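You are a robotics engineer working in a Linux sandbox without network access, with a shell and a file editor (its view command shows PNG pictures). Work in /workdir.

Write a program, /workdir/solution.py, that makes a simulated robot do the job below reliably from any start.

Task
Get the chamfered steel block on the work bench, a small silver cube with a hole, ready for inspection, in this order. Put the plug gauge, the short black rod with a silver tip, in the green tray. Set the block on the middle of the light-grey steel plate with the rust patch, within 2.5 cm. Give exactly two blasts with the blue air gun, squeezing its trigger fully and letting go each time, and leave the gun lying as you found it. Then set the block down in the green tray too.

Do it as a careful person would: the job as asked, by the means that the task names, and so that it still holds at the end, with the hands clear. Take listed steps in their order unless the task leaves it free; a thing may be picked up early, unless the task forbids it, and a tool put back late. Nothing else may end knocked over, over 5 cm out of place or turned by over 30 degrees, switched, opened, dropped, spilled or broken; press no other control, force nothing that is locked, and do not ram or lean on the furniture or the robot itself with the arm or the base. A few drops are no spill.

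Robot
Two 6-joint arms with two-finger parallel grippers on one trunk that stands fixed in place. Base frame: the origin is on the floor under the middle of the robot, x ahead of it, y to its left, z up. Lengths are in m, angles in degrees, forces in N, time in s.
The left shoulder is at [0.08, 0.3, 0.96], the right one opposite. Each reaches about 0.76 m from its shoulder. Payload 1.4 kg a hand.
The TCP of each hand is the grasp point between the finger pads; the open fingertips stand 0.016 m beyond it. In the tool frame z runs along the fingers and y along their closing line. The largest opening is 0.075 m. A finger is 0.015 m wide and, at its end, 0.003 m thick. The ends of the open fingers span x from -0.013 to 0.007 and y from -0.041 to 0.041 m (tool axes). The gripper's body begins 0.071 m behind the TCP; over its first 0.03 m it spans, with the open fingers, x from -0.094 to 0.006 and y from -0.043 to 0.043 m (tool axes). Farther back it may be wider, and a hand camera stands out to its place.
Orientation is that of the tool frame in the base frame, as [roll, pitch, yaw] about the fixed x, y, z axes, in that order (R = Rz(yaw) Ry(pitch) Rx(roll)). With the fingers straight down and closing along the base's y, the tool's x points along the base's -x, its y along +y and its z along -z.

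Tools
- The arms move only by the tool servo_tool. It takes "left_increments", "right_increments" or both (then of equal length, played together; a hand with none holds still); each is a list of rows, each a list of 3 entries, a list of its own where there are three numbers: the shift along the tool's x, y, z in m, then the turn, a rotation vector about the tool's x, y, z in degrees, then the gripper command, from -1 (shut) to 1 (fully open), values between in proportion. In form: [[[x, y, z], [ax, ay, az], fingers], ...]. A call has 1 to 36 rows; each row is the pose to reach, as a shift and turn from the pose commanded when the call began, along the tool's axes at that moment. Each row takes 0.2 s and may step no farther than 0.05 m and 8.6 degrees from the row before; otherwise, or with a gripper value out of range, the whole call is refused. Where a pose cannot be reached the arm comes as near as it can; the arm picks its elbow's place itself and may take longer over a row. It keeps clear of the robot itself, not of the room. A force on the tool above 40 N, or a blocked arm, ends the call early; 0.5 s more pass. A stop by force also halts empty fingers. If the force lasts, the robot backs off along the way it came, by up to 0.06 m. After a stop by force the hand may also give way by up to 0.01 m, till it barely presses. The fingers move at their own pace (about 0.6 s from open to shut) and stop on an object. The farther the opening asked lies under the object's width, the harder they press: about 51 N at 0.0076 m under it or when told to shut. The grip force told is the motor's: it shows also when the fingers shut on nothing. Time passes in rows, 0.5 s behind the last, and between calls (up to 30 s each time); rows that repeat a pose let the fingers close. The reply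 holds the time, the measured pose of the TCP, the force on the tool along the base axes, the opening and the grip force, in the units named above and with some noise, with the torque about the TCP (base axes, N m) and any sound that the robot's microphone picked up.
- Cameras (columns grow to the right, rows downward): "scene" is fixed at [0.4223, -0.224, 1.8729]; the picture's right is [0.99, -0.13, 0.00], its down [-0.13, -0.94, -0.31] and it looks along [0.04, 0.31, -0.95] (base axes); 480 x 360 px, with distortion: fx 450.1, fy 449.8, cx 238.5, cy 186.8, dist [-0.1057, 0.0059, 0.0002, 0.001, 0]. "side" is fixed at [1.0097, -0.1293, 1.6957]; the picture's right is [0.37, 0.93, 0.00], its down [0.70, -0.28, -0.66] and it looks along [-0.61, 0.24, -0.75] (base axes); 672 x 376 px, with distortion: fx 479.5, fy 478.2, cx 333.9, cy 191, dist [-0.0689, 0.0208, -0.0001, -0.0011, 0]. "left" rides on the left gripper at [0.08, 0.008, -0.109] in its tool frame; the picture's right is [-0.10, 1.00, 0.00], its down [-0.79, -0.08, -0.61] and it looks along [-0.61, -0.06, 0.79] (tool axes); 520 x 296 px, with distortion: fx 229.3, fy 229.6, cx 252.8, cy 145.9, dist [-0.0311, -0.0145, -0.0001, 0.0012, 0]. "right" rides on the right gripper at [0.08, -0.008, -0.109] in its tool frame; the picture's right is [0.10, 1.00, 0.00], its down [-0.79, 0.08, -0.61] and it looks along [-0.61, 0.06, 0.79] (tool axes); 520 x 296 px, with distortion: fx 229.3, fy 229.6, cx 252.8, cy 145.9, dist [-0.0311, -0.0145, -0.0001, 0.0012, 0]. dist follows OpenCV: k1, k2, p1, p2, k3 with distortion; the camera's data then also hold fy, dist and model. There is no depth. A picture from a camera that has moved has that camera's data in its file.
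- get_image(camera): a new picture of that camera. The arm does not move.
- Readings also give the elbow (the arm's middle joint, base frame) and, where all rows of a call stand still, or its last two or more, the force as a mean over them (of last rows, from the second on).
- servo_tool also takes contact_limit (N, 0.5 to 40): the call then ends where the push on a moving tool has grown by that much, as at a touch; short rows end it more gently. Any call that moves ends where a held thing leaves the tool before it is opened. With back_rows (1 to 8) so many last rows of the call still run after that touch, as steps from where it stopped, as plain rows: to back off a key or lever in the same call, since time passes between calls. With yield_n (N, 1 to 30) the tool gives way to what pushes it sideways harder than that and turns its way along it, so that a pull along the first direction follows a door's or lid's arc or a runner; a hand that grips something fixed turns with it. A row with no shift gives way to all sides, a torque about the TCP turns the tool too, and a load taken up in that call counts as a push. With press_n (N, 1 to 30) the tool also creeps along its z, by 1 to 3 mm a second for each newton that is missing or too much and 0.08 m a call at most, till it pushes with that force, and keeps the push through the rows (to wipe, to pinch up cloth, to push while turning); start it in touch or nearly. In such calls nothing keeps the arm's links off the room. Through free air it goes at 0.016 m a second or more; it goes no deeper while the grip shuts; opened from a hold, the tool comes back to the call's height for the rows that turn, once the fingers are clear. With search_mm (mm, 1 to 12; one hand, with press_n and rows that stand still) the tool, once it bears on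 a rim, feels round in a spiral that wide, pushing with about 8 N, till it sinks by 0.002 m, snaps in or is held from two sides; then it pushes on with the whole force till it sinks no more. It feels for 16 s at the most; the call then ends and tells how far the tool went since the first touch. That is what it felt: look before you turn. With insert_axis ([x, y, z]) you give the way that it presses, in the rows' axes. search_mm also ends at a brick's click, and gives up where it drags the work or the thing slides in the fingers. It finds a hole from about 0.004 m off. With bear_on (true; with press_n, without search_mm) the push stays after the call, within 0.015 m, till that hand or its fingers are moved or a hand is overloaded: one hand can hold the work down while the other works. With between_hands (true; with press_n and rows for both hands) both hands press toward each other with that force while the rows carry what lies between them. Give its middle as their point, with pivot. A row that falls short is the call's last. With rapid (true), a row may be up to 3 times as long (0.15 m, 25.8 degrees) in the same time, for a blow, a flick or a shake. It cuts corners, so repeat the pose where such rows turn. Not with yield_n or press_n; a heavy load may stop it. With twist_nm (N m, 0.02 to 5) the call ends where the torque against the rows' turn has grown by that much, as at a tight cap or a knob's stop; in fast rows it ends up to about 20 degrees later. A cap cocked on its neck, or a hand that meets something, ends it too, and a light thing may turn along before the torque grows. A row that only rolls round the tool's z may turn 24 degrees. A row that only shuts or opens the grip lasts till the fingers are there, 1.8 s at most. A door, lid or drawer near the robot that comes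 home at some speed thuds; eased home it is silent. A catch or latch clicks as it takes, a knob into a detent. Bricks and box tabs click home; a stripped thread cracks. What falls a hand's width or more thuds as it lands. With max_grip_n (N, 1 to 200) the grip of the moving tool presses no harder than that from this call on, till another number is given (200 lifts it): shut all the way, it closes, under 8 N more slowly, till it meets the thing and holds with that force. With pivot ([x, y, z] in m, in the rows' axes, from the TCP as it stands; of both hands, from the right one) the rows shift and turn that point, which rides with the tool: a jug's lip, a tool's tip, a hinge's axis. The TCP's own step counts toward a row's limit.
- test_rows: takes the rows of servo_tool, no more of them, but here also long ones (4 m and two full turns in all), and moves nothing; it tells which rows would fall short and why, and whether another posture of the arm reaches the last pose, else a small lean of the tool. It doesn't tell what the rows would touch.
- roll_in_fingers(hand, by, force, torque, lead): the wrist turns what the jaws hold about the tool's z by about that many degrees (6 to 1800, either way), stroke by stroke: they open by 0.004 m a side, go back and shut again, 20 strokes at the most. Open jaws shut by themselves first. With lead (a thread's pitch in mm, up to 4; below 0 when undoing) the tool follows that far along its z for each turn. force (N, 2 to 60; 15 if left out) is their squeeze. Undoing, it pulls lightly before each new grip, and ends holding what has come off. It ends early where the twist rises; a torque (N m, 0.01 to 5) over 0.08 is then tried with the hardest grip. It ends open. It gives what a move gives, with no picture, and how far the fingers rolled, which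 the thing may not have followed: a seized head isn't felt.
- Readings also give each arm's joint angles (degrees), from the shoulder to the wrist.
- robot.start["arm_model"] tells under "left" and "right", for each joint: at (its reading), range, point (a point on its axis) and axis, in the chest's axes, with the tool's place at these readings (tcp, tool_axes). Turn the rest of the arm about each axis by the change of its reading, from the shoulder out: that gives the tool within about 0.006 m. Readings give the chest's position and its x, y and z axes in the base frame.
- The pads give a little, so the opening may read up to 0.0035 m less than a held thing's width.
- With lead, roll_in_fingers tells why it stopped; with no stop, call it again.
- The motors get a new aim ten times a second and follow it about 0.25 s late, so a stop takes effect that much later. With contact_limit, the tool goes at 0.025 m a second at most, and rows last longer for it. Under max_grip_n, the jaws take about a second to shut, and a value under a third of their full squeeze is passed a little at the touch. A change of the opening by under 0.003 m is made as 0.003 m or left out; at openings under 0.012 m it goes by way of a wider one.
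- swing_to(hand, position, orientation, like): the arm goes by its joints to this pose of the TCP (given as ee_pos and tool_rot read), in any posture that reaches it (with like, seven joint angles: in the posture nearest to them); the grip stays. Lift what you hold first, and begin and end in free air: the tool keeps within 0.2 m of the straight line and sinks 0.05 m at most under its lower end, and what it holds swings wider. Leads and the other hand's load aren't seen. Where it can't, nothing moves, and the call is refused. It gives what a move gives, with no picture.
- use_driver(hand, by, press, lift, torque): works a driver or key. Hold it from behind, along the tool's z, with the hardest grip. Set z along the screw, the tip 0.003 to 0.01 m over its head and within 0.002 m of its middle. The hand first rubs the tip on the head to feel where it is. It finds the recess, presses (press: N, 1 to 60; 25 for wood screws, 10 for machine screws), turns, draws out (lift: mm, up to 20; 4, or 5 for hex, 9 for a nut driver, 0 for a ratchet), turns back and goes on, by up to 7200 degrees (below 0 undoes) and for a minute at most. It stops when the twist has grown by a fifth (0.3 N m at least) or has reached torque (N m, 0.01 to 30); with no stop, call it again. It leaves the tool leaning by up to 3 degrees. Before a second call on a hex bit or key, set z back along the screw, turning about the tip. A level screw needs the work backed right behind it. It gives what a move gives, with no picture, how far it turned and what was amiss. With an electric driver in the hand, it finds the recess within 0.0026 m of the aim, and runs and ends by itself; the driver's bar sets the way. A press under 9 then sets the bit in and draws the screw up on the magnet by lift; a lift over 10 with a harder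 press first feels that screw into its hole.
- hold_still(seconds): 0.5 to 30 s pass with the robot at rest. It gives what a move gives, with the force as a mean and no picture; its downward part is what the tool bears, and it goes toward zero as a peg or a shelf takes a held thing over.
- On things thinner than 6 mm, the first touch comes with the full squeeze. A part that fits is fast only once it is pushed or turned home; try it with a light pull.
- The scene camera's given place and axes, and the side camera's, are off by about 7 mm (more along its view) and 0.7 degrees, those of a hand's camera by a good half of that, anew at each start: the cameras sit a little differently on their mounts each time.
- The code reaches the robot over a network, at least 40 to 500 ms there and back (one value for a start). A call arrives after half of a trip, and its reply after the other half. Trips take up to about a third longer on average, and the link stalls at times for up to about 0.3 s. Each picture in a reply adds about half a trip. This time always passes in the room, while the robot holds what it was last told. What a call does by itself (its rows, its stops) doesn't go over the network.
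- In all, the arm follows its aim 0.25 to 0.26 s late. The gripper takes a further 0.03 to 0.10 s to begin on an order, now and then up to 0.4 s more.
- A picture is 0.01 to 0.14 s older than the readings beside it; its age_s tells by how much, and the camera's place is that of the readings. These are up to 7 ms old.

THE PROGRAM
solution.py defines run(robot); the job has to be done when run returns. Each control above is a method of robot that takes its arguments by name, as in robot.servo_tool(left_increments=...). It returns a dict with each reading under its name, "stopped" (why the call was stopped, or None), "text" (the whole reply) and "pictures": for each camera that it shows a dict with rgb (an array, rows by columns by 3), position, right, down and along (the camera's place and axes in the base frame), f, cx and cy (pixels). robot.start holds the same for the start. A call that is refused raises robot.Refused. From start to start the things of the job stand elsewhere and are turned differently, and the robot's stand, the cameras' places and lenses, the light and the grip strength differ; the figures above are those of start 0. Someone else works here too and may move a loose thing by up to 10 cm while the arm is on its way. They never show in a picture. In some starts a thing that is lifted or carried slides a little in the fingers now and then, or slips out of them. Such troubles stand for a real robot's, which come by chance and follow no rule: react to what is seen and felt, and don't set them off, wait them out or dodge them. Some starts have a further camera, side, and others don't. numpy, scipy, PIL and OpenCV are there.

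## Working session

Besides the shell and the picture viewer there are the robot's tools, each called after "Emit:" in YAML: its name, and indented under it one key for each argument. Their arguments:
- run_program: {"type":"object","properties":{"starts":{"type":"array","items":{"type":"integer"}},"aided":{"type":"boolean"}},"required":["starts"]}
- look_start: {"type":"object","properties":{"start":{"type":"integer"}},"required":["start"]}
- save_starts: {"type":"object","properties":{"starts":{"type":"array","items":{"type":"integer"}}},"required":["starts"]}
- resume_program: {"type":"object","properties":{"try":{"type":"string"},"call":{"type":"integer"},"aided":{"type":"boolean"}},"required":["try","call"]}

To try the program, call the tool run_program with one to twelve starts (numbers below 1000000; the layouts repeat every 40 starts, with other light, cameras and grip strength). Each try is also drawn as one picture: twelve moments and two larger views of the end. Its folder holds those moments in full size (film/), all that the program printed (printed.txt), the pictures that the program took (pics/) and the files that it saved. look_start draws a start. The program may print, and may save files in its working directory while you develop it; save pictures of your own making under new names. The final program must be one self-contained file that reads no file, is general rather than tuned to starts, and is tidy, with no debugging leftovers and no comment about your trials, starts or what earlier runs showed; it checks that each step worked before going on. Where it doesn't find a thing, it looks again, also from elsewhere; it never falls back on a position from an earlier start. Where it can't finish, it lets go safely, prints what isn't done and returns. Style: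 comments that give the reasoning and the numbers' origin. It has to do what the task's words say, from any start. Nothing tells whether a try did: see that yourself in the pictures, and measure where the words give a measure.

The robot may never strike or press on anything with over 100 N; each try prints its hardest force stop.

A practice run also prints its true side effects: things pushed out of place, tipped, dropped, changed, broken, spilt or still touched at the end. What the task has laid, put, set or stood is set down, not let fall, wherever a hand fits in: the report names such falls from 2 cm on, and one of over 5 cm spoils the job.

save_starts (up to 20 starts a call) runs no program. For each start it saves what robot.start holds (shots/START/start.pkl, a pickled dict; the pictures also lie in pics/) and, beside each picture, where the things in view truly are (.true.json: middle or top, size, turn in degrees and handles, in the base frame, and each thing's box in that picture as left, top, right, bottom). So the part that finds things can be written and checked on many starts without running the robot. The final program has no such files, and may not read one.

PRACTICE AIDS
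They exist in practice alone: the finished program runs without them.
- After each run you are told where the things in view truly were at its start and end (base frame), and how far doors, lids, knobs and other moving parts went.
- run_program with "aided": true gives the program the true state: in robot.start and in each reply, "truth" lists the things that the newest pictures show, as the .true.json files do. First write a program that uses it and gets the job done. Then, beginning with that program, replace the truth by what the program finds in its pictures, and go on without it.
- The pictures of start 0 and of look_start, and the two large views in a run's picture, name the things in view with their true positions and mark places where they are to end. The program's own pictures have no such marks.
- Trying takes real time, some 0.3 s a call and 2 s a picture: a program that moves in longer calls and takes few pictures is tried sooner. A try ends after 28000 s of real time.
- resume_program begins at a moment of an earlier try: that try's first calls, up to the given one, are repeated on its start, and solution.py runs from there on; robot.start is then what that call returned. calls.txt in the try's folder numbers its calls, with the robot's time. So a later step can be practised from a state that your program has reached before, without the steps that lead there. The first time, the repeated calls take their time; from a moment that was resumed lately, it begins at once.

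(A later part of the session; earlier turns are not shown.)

```bash
cd /workdir; cat src/p0_head.py src/p6_job.py
```

```text
"""Get the steel block ready for inspection.

Order of work: plug gauge into the tray, block onto the plate, two blasts of the air gun,
block into the tray.

The fixed scene camera serves as the map: every thing is found in it by its outline. The arms'
readings are off by several degrees, so each hand finds out where it truly is by matching the
bench's grain in its own camera with that map. All planning is done in the map's frame.
Lengths are in m and angles in radians, unless a name or a comment says otherwise.
"""
import copy
import re
from contextlib import suppress
from dataclasses import dataclass, field, replace
from functools import partial

import cv2
import numpy as np
from scipy.spatial.transform import Rotation

MM = 0.001
DEG = np.pi / 180
UP = np.array([0.0, 0.0, 1.0])

# Height of the bench top. It only fixes the plane of the map: the hands measure their own height
# above the real surface with their cameras.
BENCH = 0.900


class Unfinished(Exception):
    """The job can't be carried on; the message says why."""


def turn(axis, angle):
    """Rotation matrices about the x (0), y (1) or z (2) axis, for one angle or an array of them."""
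    angle = np.asarray(angle, float)
    i, j = (axis + 1) % 3, (axis + 2) % 3
    matrix = np.zeros(angle.shape + (3, 3))
    matrix[..., axis, axis] = 1
    matrix[..., i, i] = matrix[..., j, j] = np.cos(angle)
    matrix[..., j, i] = np.sin(angle)
    matrix[..., i, j] = -np.sin(angle)
    return matrix


def wrap(angle, period=2 * np.pi):
    return (angle + period / 2) % period - period / 2


def rotation_vector(matrix):
    return Rotation.from_matrix(matrix).as_rotvec()


def grid(*axes):
    """All combinations of the axes' values, one to a row."""
    return np.stack(np.meshgrid(*axes, indexing="ij"), -1).reshape(-1, len(axes))


def span(half, step):
    """Evenly spaced values from -half to half, with 0 among them."""
    count = int(round(half / step))
    return np.arange(-count, count + 1) * step


# ---------------------------------------------------------------------------------------------
# The job
# ---------------------------------------------------------------------------------------------

class Upset(Exception):
    """A step didn't go as planned. It is begun again after a fresh look."""


def unhindered(stopped):
    if stopped:
        raise Upset(stopped)


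class Job:
    KINDS = (PLATE, TRAY, GUN, GAUGE, BLOCK)  # what may lie underneath is found first
    TRAVEL = BENCH + 0.13                     # an empty hand passes over the vice at this height
    # Outward turns of an arm from which its camera sees the bench, the middle of it first.
    LOOKOUTS = np.array([-32, -10, -50, 12]) * DEG

    def __init__(self, robot):
        self.robot = robot
        self.hands = [Hand(robot, side) for side in ("left", "right")]
        self.scene = self.gun_as_found = None
        self.things = {}
        self.backdrops = {}
        self.doubted = {}  # where things lay when they last seemed to have been moved
        self.missed = []   # poses at which a grasp has failed
        self.slipped = False
        self.drags = self.spreads = self.rightings = self.blasts = 0

    def all_but(self, kind=None):
        return [thing for thing in self.things.values() if thing.kind is not kind]

    # Finding things

    def scene_view(self):
        view = View(self.robot.get_image(camera="scene")["pictures"]["scene"])
        for hand in self.hands:
            for solid in hand.solids():
                view.cover(view.clear, solid, 1)
        return view

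    def hand_view(self, hand, outward):
        """A wide stretch of bench as a hand sees it, or None if it can't tell where it is."""
        hand.move(hand.posture(outward, 0.5, BENCH + 0.14, 35 * DEG))
        view, known = hand.look(self.scene, self.all_but())
        hand.park()
        return view if known else None

    def views(self):
        """Pictures to search in: from above, again with the arms farther back, then from the hands."""
        for outward in (20 * DEG, 50 * DEG):
            for hand in self.hands:
                hand.park(outward)
            self.scene = self.scene_view()
            yield self.scene
        yield from filter(None, (self.hand_view(hand, outward) for outward in self.LOOKOUTS for hand in self.hands))

    def fit(self, view, thing):
        if thing.kind in (BLOCK, GAUGE):
            supports = [self.things[kind] for kind in self.KINDS[:self.KINDS.index(thing.kind)] if kind in self.things]
            for _ in range(2):  # if it lies higher than thought, it is nearer along the line of sight
                level, sight = thing.at[2], view.position - thing.at
                thing = rested(thing, supports)
                thing = refine(view, replace(thing, at=thing.at + sight * [1, 1, 0] * (thing.at[2] - level) / sight[2]))
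            return thing
        return refine(view, thing)

    def tumbled(self, view, guess):
        """The best pose near a guess for a block that has dropped, and may have fallen over."""
        fits = [self.fit(view, Thing(BLOCK, guess.at, yaw, tipped=tipped))
                for tipped, period in [(False, 90), (True, 180)] for yaw in np.arange(0, period, 15) * DEG]
        block = max(fits, key=partial(likeness, view))
        # On its side it looks the same from both ends. Its top is the higher end if it leans. If not,
        # the top faces away from the rim that it toppled off, or the way that a hand has turned it since.
        last, tray = self.things[BLOCK], self.things[TRAY]
        own = tray.to_own(block.at)[:2]
        beyond = abs(own) - TRAY_OUTSIDE
        off_rim = turn(2, tray.yaw)[:, beyond.argmax()] * np.sign(own * beyond)[beyond.argmax()]
        if block.crown @ (3 * UP + (last.crown if last.tipped else off_rim)) > 0:
            return block
        return replace(block, yaw=block.yaw + np.pi, lean=turn(2, np.pi) @ block.lean @ turn(2, np.pi))

    def find(self, view, kind):
        """Look for a thing where it was last, and then everywhere. Returns it, or None."""
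        seen_before = view is self.scene and kind in self.backdrops
        presence = self.backdrops[kind].presence(view) if seen_before else np.zeros_like(view.grey)

        def merit(fit):
            """Parts of the vice come within 0.05 of the gauge's own score. But they never turn up
            anew in the picture, and they don't lie on the plate or in the tray."""
            if not seen_before:
                return likeness(view, fit) + 0.1 * (fit.at[2] > BENCH)
            under = presence[view.silhouette(fit)]
            return likeness(view, fit) + (under.sum() / max(under.size, 1) - 0.5) / 4

        last = self.things.get(kind)
        fits = [self.fit(view, replace(last, tipped=False))] if last else []
        # From one picture to the next, the score of a thing at rest changes by less than 0.08.
        if fits and not last.tipped and likeness(view, fits[0]) > max(last.score, kind.least + 0.15) - 0.08:
            return fits[0]
        fits += [self.fit(view, guess) for guess in likely_places(view, kind, presence / 4)]
        if kind is BLOCK and self.slipped and seen_before:
            fits += [self.tumbled(view, guess) for guess in likely_places(view, TIPPED, presence, count=3)]
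        best = max(fits, key=merit, default=None)
        return best if best and merit(best) > kind.least else None

    def survey(self):
        """Draw the hands back and find all things anew."""
        missing = list(self.KINDS)
        for view in self.views():
            for thing in filter(None, (self.find(view, kind) for kind in tuple(missing))):
                missing.remove(thing.kind)
                self.things[thing.kind] = thing
                self.backdrops.setdefault(thing.kind, Backdrop(self.scene, thing)).update(self.scene, thing)
            if not missing:
                return
        self.things.pop(missing[0], None)
        raise Unfinished(f"the {missing[0].name} is nowhere to be seen")

    def calibrate(self, hand):
        if not any(self.hand_view(hand, outward) for outward in self.LOOKOUTS):
            raise Unfinished(f"the {hand.side} hand doesn't recognise the bench")

    def doubt(self, thing):
        """Break the step off for a new survey, unless the last one has already put the same
        doubt to rest: then the thing is merely hard to see with the arm out."""
        if thing.kind not in self.doubted or gap(self.doubted[thing.kind], thing) > 0.004:
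            self.doubted[thing.kind] = thing
            raise Upset(f"the {thing.kind.name} isn't where it was")

    def confirm_from_above(self, thing):
        """Check that nobody has moved a thing since the last survey."""
        fit = refine(self.scene_view(), thing)
        if fit.score < 0.75 * thing.score or gap(fit, thing) > 0.004:
            self.doubt(thing)

    def confirm_half_hidden(self, thing):
        """The same where an arm hides much of the thing's outline: it counts as moved only if
        that outline fits clearly better somewhere else."""
        view = self.scene_view()
        found = self.find(view, thing.kind)
        if found and found.score > best_fit(view, thing, 0.006, 0.001, span(4 * DEG, DEG)).score + 0.2:
            self.doubt(thing)

    def confirm(self, hand, thing):
        """Check that a thing is still where the hand is heading.

        A steep hand sees it well. A flat one sees little more than its side, which scores from
        0.3 to 0.5, while the bare bench stays under 0.3. The scene camera has the last word.
        """
        view, _ = hand.look(self.scene, self.all_but())
        fit = best_fit(view, thing, 0.012, 0.001, span(8 * DEG, 2 * DEG))
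        if 0.3 < fit.score < 0.52:
            self.confirm_half_hidden(thing)
        elif fit.score < 0.52 or gap(fit, thing) > 0.009:
            self.confirm_from_above(thing)

    def to_stand_up(self, thing):
        """Two goes may be needed to turn a fallen block, and one to right it. After six it is left so."""
        return thing.tipped and self.rightings < 6

    def rests(self, kind, target):
        if kind not in self.things or target not in self.things or self.to_stand_up(self.things[kind]):
            return False
        thing, under = self.things[kind], self.things[target]
        if target is PLATE:  # 25 mm are allowed; the rest is left for the error of measuring
            return gap(thing, under) < 0.017
        return thing.at[2] < TRAY_FLOOR + MM and (abs(under.to_own(thing.vertices)[:, :2]) < TRAY_OUTSIDE).all()

    # Handling

    def come_to(self, hand, pose, thing, opening=OPEN):
        """Bring the hand to a pose by a thing. The last stretch goes one way only, since the
        joints' friction throws the hand off by up to a centimetre whenever they turn back."""
        hover = pose.backed(APPROACH)
        unhindered(hand.move(hover.at_height(max(self.TRAVEL, hover.at[2] + 0.02))))
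        # Fingers that have yet to be narrowed for a place low on the bench stay over the tray's rim.
        for back in (APPROACH, 0.055 if opening < OPEN and pose.at[2] < BENCH + 0.03 else 0.04):
            unhindered(hand.move(pose.backed(back), speed=0.1))
            self.confirm(hand, thing)
        if opening < OPEN:
            hand.set_fingers(opening)
        for back in (0.022, 0.010, 0, 0, 0):
            goal = pose.backed(back)
            if np.linalg.norm(hand.pose.at - goal.at) > 0.004 or hand.pose.angle_to(goal) > 1.5 * DEG:
                unhindered(hand.move(goal, speed=0.05))
            # In free air, friction holds the hand 15 mm above its command at the most.
            if hand.sag < -0.025 and hand.pose.at[2] > pose.at[2] + 0.006:
                self.missed.append(pose)
                raise Upset("the fingers came down on something")

    def carry(self, plan, thing):
        hand = plan.hand
        self.come_to(hand, plan.grasp, thing, plan.opening)
        hand.set_fingers(0)
        # The gauge's tip is 5 mm thinner than its handle; a leaning block is up to 14 mm wider.
        if not -0.009 < hand.opening - thing.kind.width < (0.016 if thing.kind is BLOCK else 0.004):
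            self.missed.append(plan.grasp)
            raise Upset(f"the fingers didn't close on the {thing.kind.name}")
        taken, placed = hand.pose, carried(hand.pose, thing, plan.spot, plan.swing, plan.twist)
        load = hand.as_load(thing)
        slid = self.bring_over(hand, placed, load)
        try:
            self.confirm_half_hidden(plan.target)
        except Upset:  # the one place known to be free is where it came from
            self.bring_over(hand, taken, load)
            raise
        unhindered(hand.move(placed.shifted((slid + 0.008) * UP), speed=0.05))
        self.things[thing.kind] = replace(thing, at=plan.spot, yaw=thing.yaw + plan.swing)
        unhindered(hand.bear_down(placed, 0.012))
        hand.relax()
        hand.set_fingers(min(hand.opening + RELEASE, OPEN))

    def bring_over(self, hand, goal, load):
        """Carry a load until it is over a goal. Returns how far it has slid in the fingers.

        That, and the arm's sag, which changes with its reach, are made up for every 7 cm.
        """
        hold, slid, before = -(load.vertices @ goal.axes[2]).min(), 0.0, np.inf
        for _ in range(12):
            height = carrying_height(hand, goal, hold + slid, self.all_but(load.kind))
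            # As the arm bends, it also draws the load back. Short steps keep that to a few mm.
            unhindered(hand.rise(hand.pose.at_height(height), step=0.014))
            seen, left = hand.slide(load), np.linalg.norm((goal.at - hand.pose.at)[:2])
            if seen > slid + 0.007:  # less than that is within the error of the grasp
                slid = seen
            elif 0.012 < left < before - 0.003:  # at the end of its reach the arm gets no nearer
                before = left
                unhindered(hand.move(hand.pose.towards(goal, 1 / np.ceil(left / 0.07)).at_height(height)))
            else:
                break
        return slid

    def drag(self, hand, pose, way):
        """Draw the block along the bench with one fingertip on its top."""
        self.come_to(hand, pose.shifted(0.012 * UP), self.things[BLOCK])
        self.drags += 1
        unhindered(hand.bear_down(pose, 0.045))
        pressed = hand.pose
        count = int(np.linalg.norm(way) / 0.012) + 1
        for piece in range(1, count + 1):
            unhindered(hand.move(pressed.shifted(way * piece / count), speed=0.03))
            if hand.pose.at[2] < pressed.at[2] - 0.005:  # the finger is sliding over the edge
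                break
        hand.relax()

    def spread(self, hand, pose):
        """Ease the plate or the tray off the gauge, by a centimetre or so, with the backs of the fingers."""
        self.come_to(hand, pose, self.things[GAUGE], opening=0)
        self.spreads += 1
        for opening in (0.025, 0.035, 0.045, 0.025):
            hand.set_fingers(opening)

    def withdraw(self, hand):
        """Set down what the hand may still hold, and go straight up, so that the fingers don't
        scrape along what they have let go."""
        if hand.fingers == -1:
            if hand.opening > 0.008:
                hand.bear_down(hand.pose, 0.014)
                hand.relax()
            hand.set_fingers(min(hand.opening + RELEASE, OPEN))
        if hand.pose.at[2] < BENCH + 0.09:
            hand.rise(hand.pose.shifted(0.045 * UP))
        if hand.fingers < 1:
            hand.set_fingers(OPEN)

    # Steps

    def plan(self, thing, target):
        plans = []
        if self.to_stand_up(thing):
            self.rightings += 1
            plans = rightings(self.hands, thing, self.things[PLATE], self.things[TRAY], self.all_but(), self.missed)
        plans = plans or transfers(self.hands, thing, target, self.all_but(), self.missed)
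        if thing.kind is GAUGE and target.kind is TRAY:  # the block has to go in there as well
            at = self.things[PLATE].to_map([0, 0, PLATE.height])
            block = Thing(BLOCK, at, nearest(self.hands, target).bearing(at))
            later = transfers(self.hands, block, target, self.all_but(GAUGE))
            if later:
                leave_room(plans, later)
        return min(plans, key=lambda plan: plan.cost, default=None)

    def put(self, kind, target):
        """Take a thing to the target, or first make that possible."""
        thing = self.things[kind]
        plan = self.plan(thing, self.things[target])
        if not plan and target is TRAY and not self.rests(kind, PLATE):  # the other hand may pass it on
            plan = self.plan(thing, self.things[PLATE])
        # A plan costs 1 to 4 where there is ample room and reach.
        cost, on_bench = plan.cost if plan else np.inf, thing.at[2] < TRAY_FLOOR
        if on_bench and kind is BLOCK and (not plan or (cost > 7 and self.drags < 3 and not thing.tipped)):
            way_out = plan_drag(self.hands, thing, self.all_but(BLOCK))
            if way_out:
                return self.drag(*way_out)
        if on_bench and kind is GAUGE and cost > 5 and self.spreads < 2:
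            way_out = plan_spread(self.hands, thing, self.all_but())
            if way_out:
                return self.spread(*way_out)
        if not plan:
            raise Unfinished(f"no hand can take the {kind.name} to the {target.name}")
        return self.carry(plan, thing)

    def blow(self):
        gun = self.things[GUN]
        plan = plan_squeeze(self.hands, gun, self.all_but())
        if not plan:
            raise Unfinished("no hand can get at the air gun's trigger")
        hand, pose = plan
        self.come_to(hand, pose, gun)
        self.confirm_from_above(self.things[BLOCK])
        # The squeeze pulls the soft arm aside, and a hand may have brushed the hose before. While
        # the gun is held it is therefore put back as it was found, unless that is so far off that
        # someone else must have moved it. Letting go turns it by about -5 degrees.
        found = self.gun_as_found if gap(self.gun_as_found, gun) < 0.06 else gun
        home = Pose(found.to_map(gun.to_own(pose.at)), turn(2, found.yaw - gun.yaw + 5 * DEG) @ pose.axes)
        while self.blasts < 2:
            # The trigger clicks at the end of its travel. Handle and trigger together then
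            # measure about 37 mm here, against 53 mm at rest and 24 mm for the handle alone.
            squeezed = "click" in hand.set_fingers(0) or 0.031 < hand.opening < 0.041
            if squeezed:
                self.blasts += 1
                hand.settle(home)
            hand.set_fingers(OPEN)
            if not squeezed or hand.opening < 0.06:
                raise Upset("the trigger didn't go all the way in and out")
        # The trigger's spring throws the handle against its finger, which would rub the gun round
        # on the way up. Half of the 22 mm that the fingers have to spare takes it clear.
        hand.settle(home.shifted(-0.010 * home.axes[:, 1]))

    def steps_left(self):
        """What the last survey shows still to be done, in order, each with the way to do it."""
        blown = self.blasts >= 2
        steps = [("plug gauge into the tray", self.rests(GAUGE, TRAY), partial(self.put, GAUGE, TRAY)),
                 ("block onto the plate", blown or self.rests(BLOCK, PLATE), partial(self.put, BLOCK, PLATE)),
                 ("two blasts", blown, self.blow),
                 ("block into the tray", blown and self.rests(BLOCK, TRAY), partial(self.put, BLOCK, TRAY))]
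        return {name: step for name, done, step in steps if not done}

    def do(self):
        self.survey()
        self.gun_as_found = self.things[GUN]
        for hand in self.hands:
            self.calibrate(hand)
        for _ in range(24):  # six goes for each step
            steps = list(self.steps_left().values())
            if not steps:
                return
            try:
                steps[0]()
            except (Upset, self.robot.Refused) as upset:
                print("Looking again:", upset)
                self.slipped |= any(hand.fingers == -1 for hand in self.hands)
            for hand in self.hands:
                self.withdraw(hand)
            self.survey()
        if self.steps_left():
            raise Unfinished("too many goes have failed")

    def stand_clear(self):
        for hand in self.hands:
            with suppress(self.robot.Refused):
                self.withdraw(hand)
                hand.park()


def run(robot):
    job = Job(robot)
    try:
        job.do()
    except (Unfinished, robot.Refused) as why:
        job.stand_clear()
        print(f"Stopped, because {why}. Not done: {', '.join(job.steps_left()) or 'the last check'}.")
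    else:
        print("Done: the plug gauge and the block are in the tray, and two blasts were given.")
        if job.things[BLOCK].tipped:
            print("Not done: the block has fallen on its side and couldn't be stood up again.")
```

```bash
cd /workdir; cat src/p4_hand.py
```

```text
# ---------------------------------------------------------------------------------------------
# A hand that knows where it is
# ---------------------------------------------------------------------------------------------

def grain(grey, usable, fine):
    """The fine pattern of a picture with light and shade taken out, at even contrast."""
    usable = usable.astype(np.float32)

    def blurred(image, width):
        return (cv2.GaussianBlur(image * usable, (0, 0), width)
                / np.maximum(cv2.GaussianBlur(usable, (0, 0), width), 1e-3))

    pattern = blurred(grey, fine) - blurred(grey, 7)
    return pattern / np.sqrt(blurred(pattern ** 2, 10) + 1e-4) * usable


def match_grain(view, rays, scene, things, reach, half):
    """Spots of the bench top, the pixels at which a hand's view shows them, and how surely.

    The scene picture is redrawn as the hand should see it. Patches of that, `half` pixels to
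    each side, are then sought in the real view up to `reach` pixels away.
    """
    directions = rays @ view.axes.T
    per_drop = 1 / np.maximum(-directions[..., 2], 1e-3)
    ground = view.position + directions * (per_drop * (view.position[2] - BENCH))[..., None]
    bare, bare_in_scene = view.clear.copy(), scene.clear.copy()
    for thing in things:
        if thing.kind is TRAY:  # its stained floor serves as well as the bench
            inside = (abs(thing.to_own(ground)[..., :2]) < TRAY_OUTSIDE).all(-1)
            ground -= directions * (inside * per_drop * (TRAY_FLOOR - BENCH))[..., None]
        for part in thing.shape.solids:
            view.cover(bare, thing.to_map(part.vertices), 3)
            scene.cover(bare_in_scene, thing.to_map(part.vertices), 2)
    in_scene = scene.project(ground)
    near = np.linalg.norm(ground - view.position, axis=2) < 0.8
    usable = near & (bare > 0) & (pick_pixels(bare_in_scene, in_scene) > 0)
    seen = cv2.copyMakeBorder(grain(view.grey, usable, 1.5), *[reach] * 4, cv2.BORDER_CONSTANT)
    drawn = grain(pick_pixels(scene.grey, in_scene), usable, 1.0)
    rows, columns = usable.shape
    matches = []
    for row, column in grid(np.arange(half, rows - half, 10), np.arange(half, columns - half, 10)):
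        patch = np.s_[row - half:row + half + 1, column - half:column + half + 1]
        if not usable[row, column] or usable[patch].mean() < 0.8:
            continue
        area = seen[row - half:row + half + 1 + 2 * reach, column - half:column + half + 1 + 2 * reach]
        sureness = cv2.matchTemplate(area, drawn[patch], cv2.TM_CCOEFF_NORMED)
        _, best, _, (i, j) = cv2.minMaxLoc(sureness)
        if best > 0.4 and 0 < i < 2 * reach and 0 < j < 2 * reach:
            # A parabola through the peak and its neighbours gives fractions of a pixel.
            before, after = sureness[[j, j - 1], [i - 1, i]], sureness[[j, j + 1], [i + 1, i]]
            fraction = (before - after) / (2 * (before - 2 * best + after) - 1e-9)
            matches.append([*ground[row, column], *(fraction + [column + i - reach, row + j - reach]), best])
    matches = np.reshape(matches, (-1, 6))
    return matches[:, :3], matches[:, 3:5], matches[:, 5]


class Hand:
    """One arm with its gripper and camera. It is given poses in the map's frame.

    The readings' error is kept as six joint offsets and a shift of the map, in a Kalman filter
    that each picture of the hand camera updates.
    """

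    # At first: joints good to 2.5 degrees, and the map to the scene camera's 7 mm and 0.7 degrees
    # at 1 m. From one picture to the next, posture and load change the error by a tenth of that.
    FIRST_DOUBT = np.array([2.5 * DEG] * 6 + [0.014] * 3)
    DRIFT = FIRST_DOUBT / 10
    MOUNT_SHIFTS = grid(*[span(0.010, 0.001)] * 3)

    def __init__(self, robot, side):
        self.robot, self.side = robot, side
        self.linkage = Linkage(robot.start, side)
        self.errors = np.zeros(9)
        self.doubt = np.diag(self.FIRST_DOUBT ** 2)
        self.fingers = 1.0
        self.take(robot.start)
        self.aim, self.aim_is_guess = self.read, False
        camera = View(robot.start["pictures"][side])
        self.rays = camera.rays()
        self.mount = Pose(self.read.axes.T @ (camera.position - self.read.at), self.read.axes.T @ camera.axes)
        self.mount_votes = np.zeros(len(self.MOUNT_SHIFTS))
        self.mount_shift = np.zeros(3)

    # Readings

    def take(self, reply):
        self.read = Pose(np.array(reply[f"{self.side}_ee_pos"], float),
                         Rotation.from_euler("xyz", reply[f"{self.side}_tool_rot"], degrees=True).as_matrix())
        self.opening = reply[f"{self.side}_opening"]
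        self.reply = reply

    def in_map(self, read, errors):
        return self.linkage.forward(self.linkage.inverse(read)[0] + errors[:6]).shifted(errors[6:])

    def as_read(self, pose):
        joints, _ = self.linkage.inverse(pose.shifted(-self.errors[6:]))
        return self.linkage.forward(joints - self.errors[:6])

    @property
    def pose(self):
        return self.in_map(self.read, self.errors)

    def solids(self):
        """Sets of points whose hulls are the forearm, the gripper's body and the fingers."""
        pose, joint = self.pose, grid(*[[-0.04, 0.04]] * 3)
        elbow, wrist = joint + self.reply[f"{self.side}_elbow"], joint + pose.at - pose.axes @ self.linkage.tool
        return ([np.vstack([elbow, wrist]), np.vstack([wrist, pose.to_map(BODY_POINTS)])]
                + [pose.to_map(finger_corners(self.opening, side)) for side in (-1, 1)])

    # Looking

    def picture(self):
        return View(self.robot.get_image(camera=self.side)["pictures"][self.side])

    def on_tool(self, view):
        """The view placed in the tool's frame, with the gripper marked as being in the way."""
        view = view.placed(self.mount.at + self.mount_shift, self.mount.axes)
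        for side in (-1, 1):
            view.cover(view.clear, finger_corners(self.opening, side), 3)
        view.cover(view.clear, grid([0.006, -0.094], [-0.043, 0.043], [-0.1, -0.06]), 3)
        return view

    def look(self, scene, things):
        """Take a picture and learn from it. Returns the view, placed in the map, and whether
        the bench was recognised in it."""
        self.take(self.robot.hold_still(seconds=0.6))
        view = self.picture()
        axes = view.axes @ self.mount.axes.T
        read = Pose(view.position - axes @ self.mount.at, axes)
        if self.opening > OPEN - 0.003:
            self.find_fingers(view.placed(self.mount.at, self.mount.axes))
        on_tool = self.on_tool(view)

        def placed(errors):
            pose = self.in_map(read, errors)
            return view.placed(pose.to_map([on_tool.position])[0], pose.axes @ on_tool.axes)

        known = self.find_self(placed, scene, things)
        return placed(self.errors), known

    def find_fingers(self, view):
        """The camera sits some millimetres off its given place; the open fingers' backs show it."""
        z = np.linspace(-0.058, 0.014, 37)
        for side in (-1, 1):
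            back = side * (self.opening / 2 + np.interp(z, FINGER_Z, FINGER_BACK))
            points = np.column_stack([np.full_like(z, FINGER_FRONT), back, z])
            along = np.gradient(view.project(points) @ [1, 1j])
            direction = field_direction("dark", -side * 1j * along)
            seen = pick_pixels(view.fields["dark"], view.project(points - self.MOUNT_SHIFTS[:, None]))
            self.mount_votes += (seen * direction).sum(-1).mean(-1)
        self.mount_shift = self.MOUNT_SHIFTS[self.mount_votes.argmax()]

    def find_self(self, placed, scene, things):
        """Fit the errors to ever closer matches of the bench's grain."""
        prior = np.linalg.inv(self.doubt + np.diag(self.DRIFT ** 2))
        errors = self.errors
        # 36 pixels cover 6 degrees and a centimetre. Once the errors are known, a third will do.
        lost = np.allclose(errors, 0)
        for reach, half, spread in [(36 if lost else 14, 20, 3.0), (8, 16, 1.0), (4, 14, 0.7), (3, 14, 0.7)]:
            spots, pixels, sureness = match_grain(placed(errors), self.rays, scene, things, reach, half)
            if len(spots) < 10:
                return False
            miss = pixels - placed(errors).project(spots)
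            if reach > 8:  # a wide search gives many false matches: start from the largest flock
                apart = np.linalg.norm(miss - miss[:, None], axis=2)
                miss = miss - miss[(apart < 5).sum(1).argmax()]
            for _ in range(8):
                expected = placed(errors).project(spots)
                slope = np.stack([placed(errors + step).project(spots) - expected
                                  for step in 1e-5 * np.eye(9)], -1) / 1e-5
                # Patches overlap and share their faults, so each counts as good to 2 pixels only.
                weight = (sureness / 2) ** 2 / (1 + (miss ** 2).sum(1) / spread ** 2)
                information = prior + np.einsum("n,nij,nik->jk", weight, slope, slope)
                pull = np.einsum("n,nij,ni->j", weight, slope, pixels - expected) + prior @ (self.errors - errors)
                errors = errors + np.linalg.solve(information, pull)
                miss = pixels - placed(errors).project(spots)
        # Chance alone brings up to about 40 patches into line.
        if (np.linalg.norm(miss, axis=1) < 1.5).sum() < 50:
            return False
        self.errors, self.doubt = errors, np.linalg.inv(information)
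        return True

    def as_load(self, thing):
        """A thing just gripped, in the tool's frame; the fingers have squared and centred it."""
        pose = self.pose
        askew = wrap(pose.heading - thing.yaw, min(thing.kind.symmetry, np.pi))
        return Thing(thing.kind, (thing.at - pose.at) @ pose.axes * [1, 0, 1], 0.0,
                     pose.axes.T @ turn(2, thing.yaw + askew) @ thing.lean, thing.tipped)

    def slide(self, load):
        """How far up or down a load has gone between the pads since it was gripped."""
        view = self.on_tool(self.picture())
        shifts = grid(span(0.003, 0.001), span(0.032, 0.001), span(0.012, 0.006)) @ view.axes.T
        # The full 30 mm or so that the pads allow have to fit better by 0.1 to be believed.
        scores = outline_scores(view, load, shifts) - np.linalg.norm(shifts, axis=1) / 0.3
        return abs(shifts[scores.argmax()] @ self.pose.axes[2])

    # Moving

    def drive(self, aims, **options):
        """Command these poses, one to a row. Returns why the robot stopped early, if it did."""
        while aims:
            rows = [[(self.aim.axes.T @ (aim.at - self.aim.at)).tolist(),
                     (rotation_vector(self.aim.axes.T @ aim.axes) / DEG).tolist(), self.fingers]
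                    for aim in aims[:36]]
            self.take(self.robot.servo_tool(**{f"{self.side}_increments": rows}, **options))
            if self.reply["stopped"]:
                self.aim, self.aim_is_guess = self.read, True
                return self.reply["stopped"]
            # A row that falls short is a call's last; the rest are sent again from there.
            short = re.search(r"out of reach.*?row (\d+)", self.reply["text"])
            done = int(short[1]) if short else len(rows)
            self.aim, aims = aims[done - 1], aims[done:]
        return None

    def steer(self, aims, **options):
        """Like drive, but the poses are kept within reach and cut into rows of legal length."""
        # Near a straight elbow, small torques read as huge forces, which stop an arm that lifts
        # the block. Keeping it bent by 28 degrees instead of 10 costs 16 mm of reach.
        laden = self.fingers == -1 and self.opening > 0.03
        rows = [self.aim]
        for aim in (self.linkage.reachable(aim, (28 if laden else 10) * DEG) for aim in aims):
            last = rows[-1]
            count = int(max(np.linalg.norm(aim.at - last.at) / 0.045, aim.angle_to(last) / (8 * DEG))) + 1
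            rows += [last.towards(aim, piece / count) for piece in range(1, count + 1)]
        return self.drive(rows[1:], **options)

    def move(self, *poses, speed=0.15):
        """Go through these poses on straight lines.

        The soft arm rests some way off its command. That lead is kept up, so that it is the
        hand which arrives at the pose, not the command.
        """
        lead_at, lead_axes = self.aim.at - self.read.at, self.read.axes.T @ self.aim.axes
        aims, last = [], self.pose
        for pose in poses:
            # Rows of 0.2 s, turning by 6 degrees at the most.
            count = int(max(np.linalg.norm(pose.at - last.at) / (0.2 * speed), last.angle_to(pose) / (6 * DEG))) + 1
            for piece in range(1, count + 1):
                read = self.as_read(last.towards(pose, piece / count))
                aims.append(Pose(read.at + lead_at, read.axes @ lead_axes))
            last = pose
        return self.steer(aims)

    def settle(self, pose, within=0.003, tries=4):
        """Take up what friction and load have left over."""
        for _ in range(tries):
            if np.linalg.norm(self.pose.at - pose.at) < within and self.pose.angle_to(pose) < 1.5 * DEG:
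                break
            stopped = self.move(pose, speed=0.05)
            if stopped:
                return stopped
        return None

    def rise(self, pose, step=np.inf):
        """Go up to a pose. A load first has to bend the arm, by up to 5 cm, before it follows."""
        for _ in range(14):
            height = self.pose.at[2]
            if height > pose.at[2] - 0.003:
                break
            stopped = self.move(pose.at_height(min(pose.at[2], height + step)), speed=0.08)
            if stopped:
                return stopped
        return None

    @property
    def sag(self):
        """How far the hand hangs under its command; negative where it rests on something."""
        return self.aim.at[2] - self.read.at[2]

    def bear_down(self, pose, depth):
        """Sink towards a pose and past it, until the command lies `depth` under the resting hand."""
        for _ in range(14):
            before = self.pose.at[2]
            step = np.clip(self.sag + depth, 0.005, 0.012)
            stopped = self.move(pose.at_height(before - step), speed=0.04)
            if stopped or (self.sag < -depth and before - self.pose.at[2] < step / 2):
                return stopped
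        return "nothing was felt under the hand"

    def relax(self):
        """Take the push off whatever the hand rests on."""
        self.steer([self.aim.towards(self.read, share) for share in (0.3, 0.6, 0.9)])

    def set_fingers(self, opening):
        """Returns the robot's report, which names any sound that was heard."""
        self.fingers = 2 * opening / OPEN - 1
        heard = ""
        for _ in range(3):  # a stop by force halts the fingers on their way
            stopped = self.drive([self.aim])
            heard += self.reply["text"]
            if not stopped:
                break
        self.take(self.robot.hold_still(seconds=0.5))
        return heard + self.reply["text"]

    def posture(self, outward, radius, height, tilt):
        """A pose with the whole arm in one upright plane, turned outward from straight ahead."""
        heading = outward * np.sign(self.linkage.base[1])
        at = self.linkage.base + radius * np.array([np.cos(heading), np.sin(heading), 0])
        return Pose(np.array([at[0], at[1], height]), tool_axes(heading, tilt))

    def bearing(self, at):
        return np.arctan2(at[..., 1] - self.linkage.base[1], at[..., 0] - self.linkage.base[0])

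    def park(self, outward=20 * DEG):
        """Up over the tallest things, and back beside the trunk, out of the scene camera's way."""
        parked = self.posture(outward, 0.30, BENCH + 0.15, 15 * DEG)
        here = self.pose
        if np.linalg.norm(here.at - parked.at) > 0.04:
            self.move(here.at_height(max(here.at[2], BENCH + 0.11)), parked)
        if self.aim_is_guess:  # folded up like this, the arm rests within 3 mm of its command
            self.aim, self.aim_is_guess = self.read, False
```

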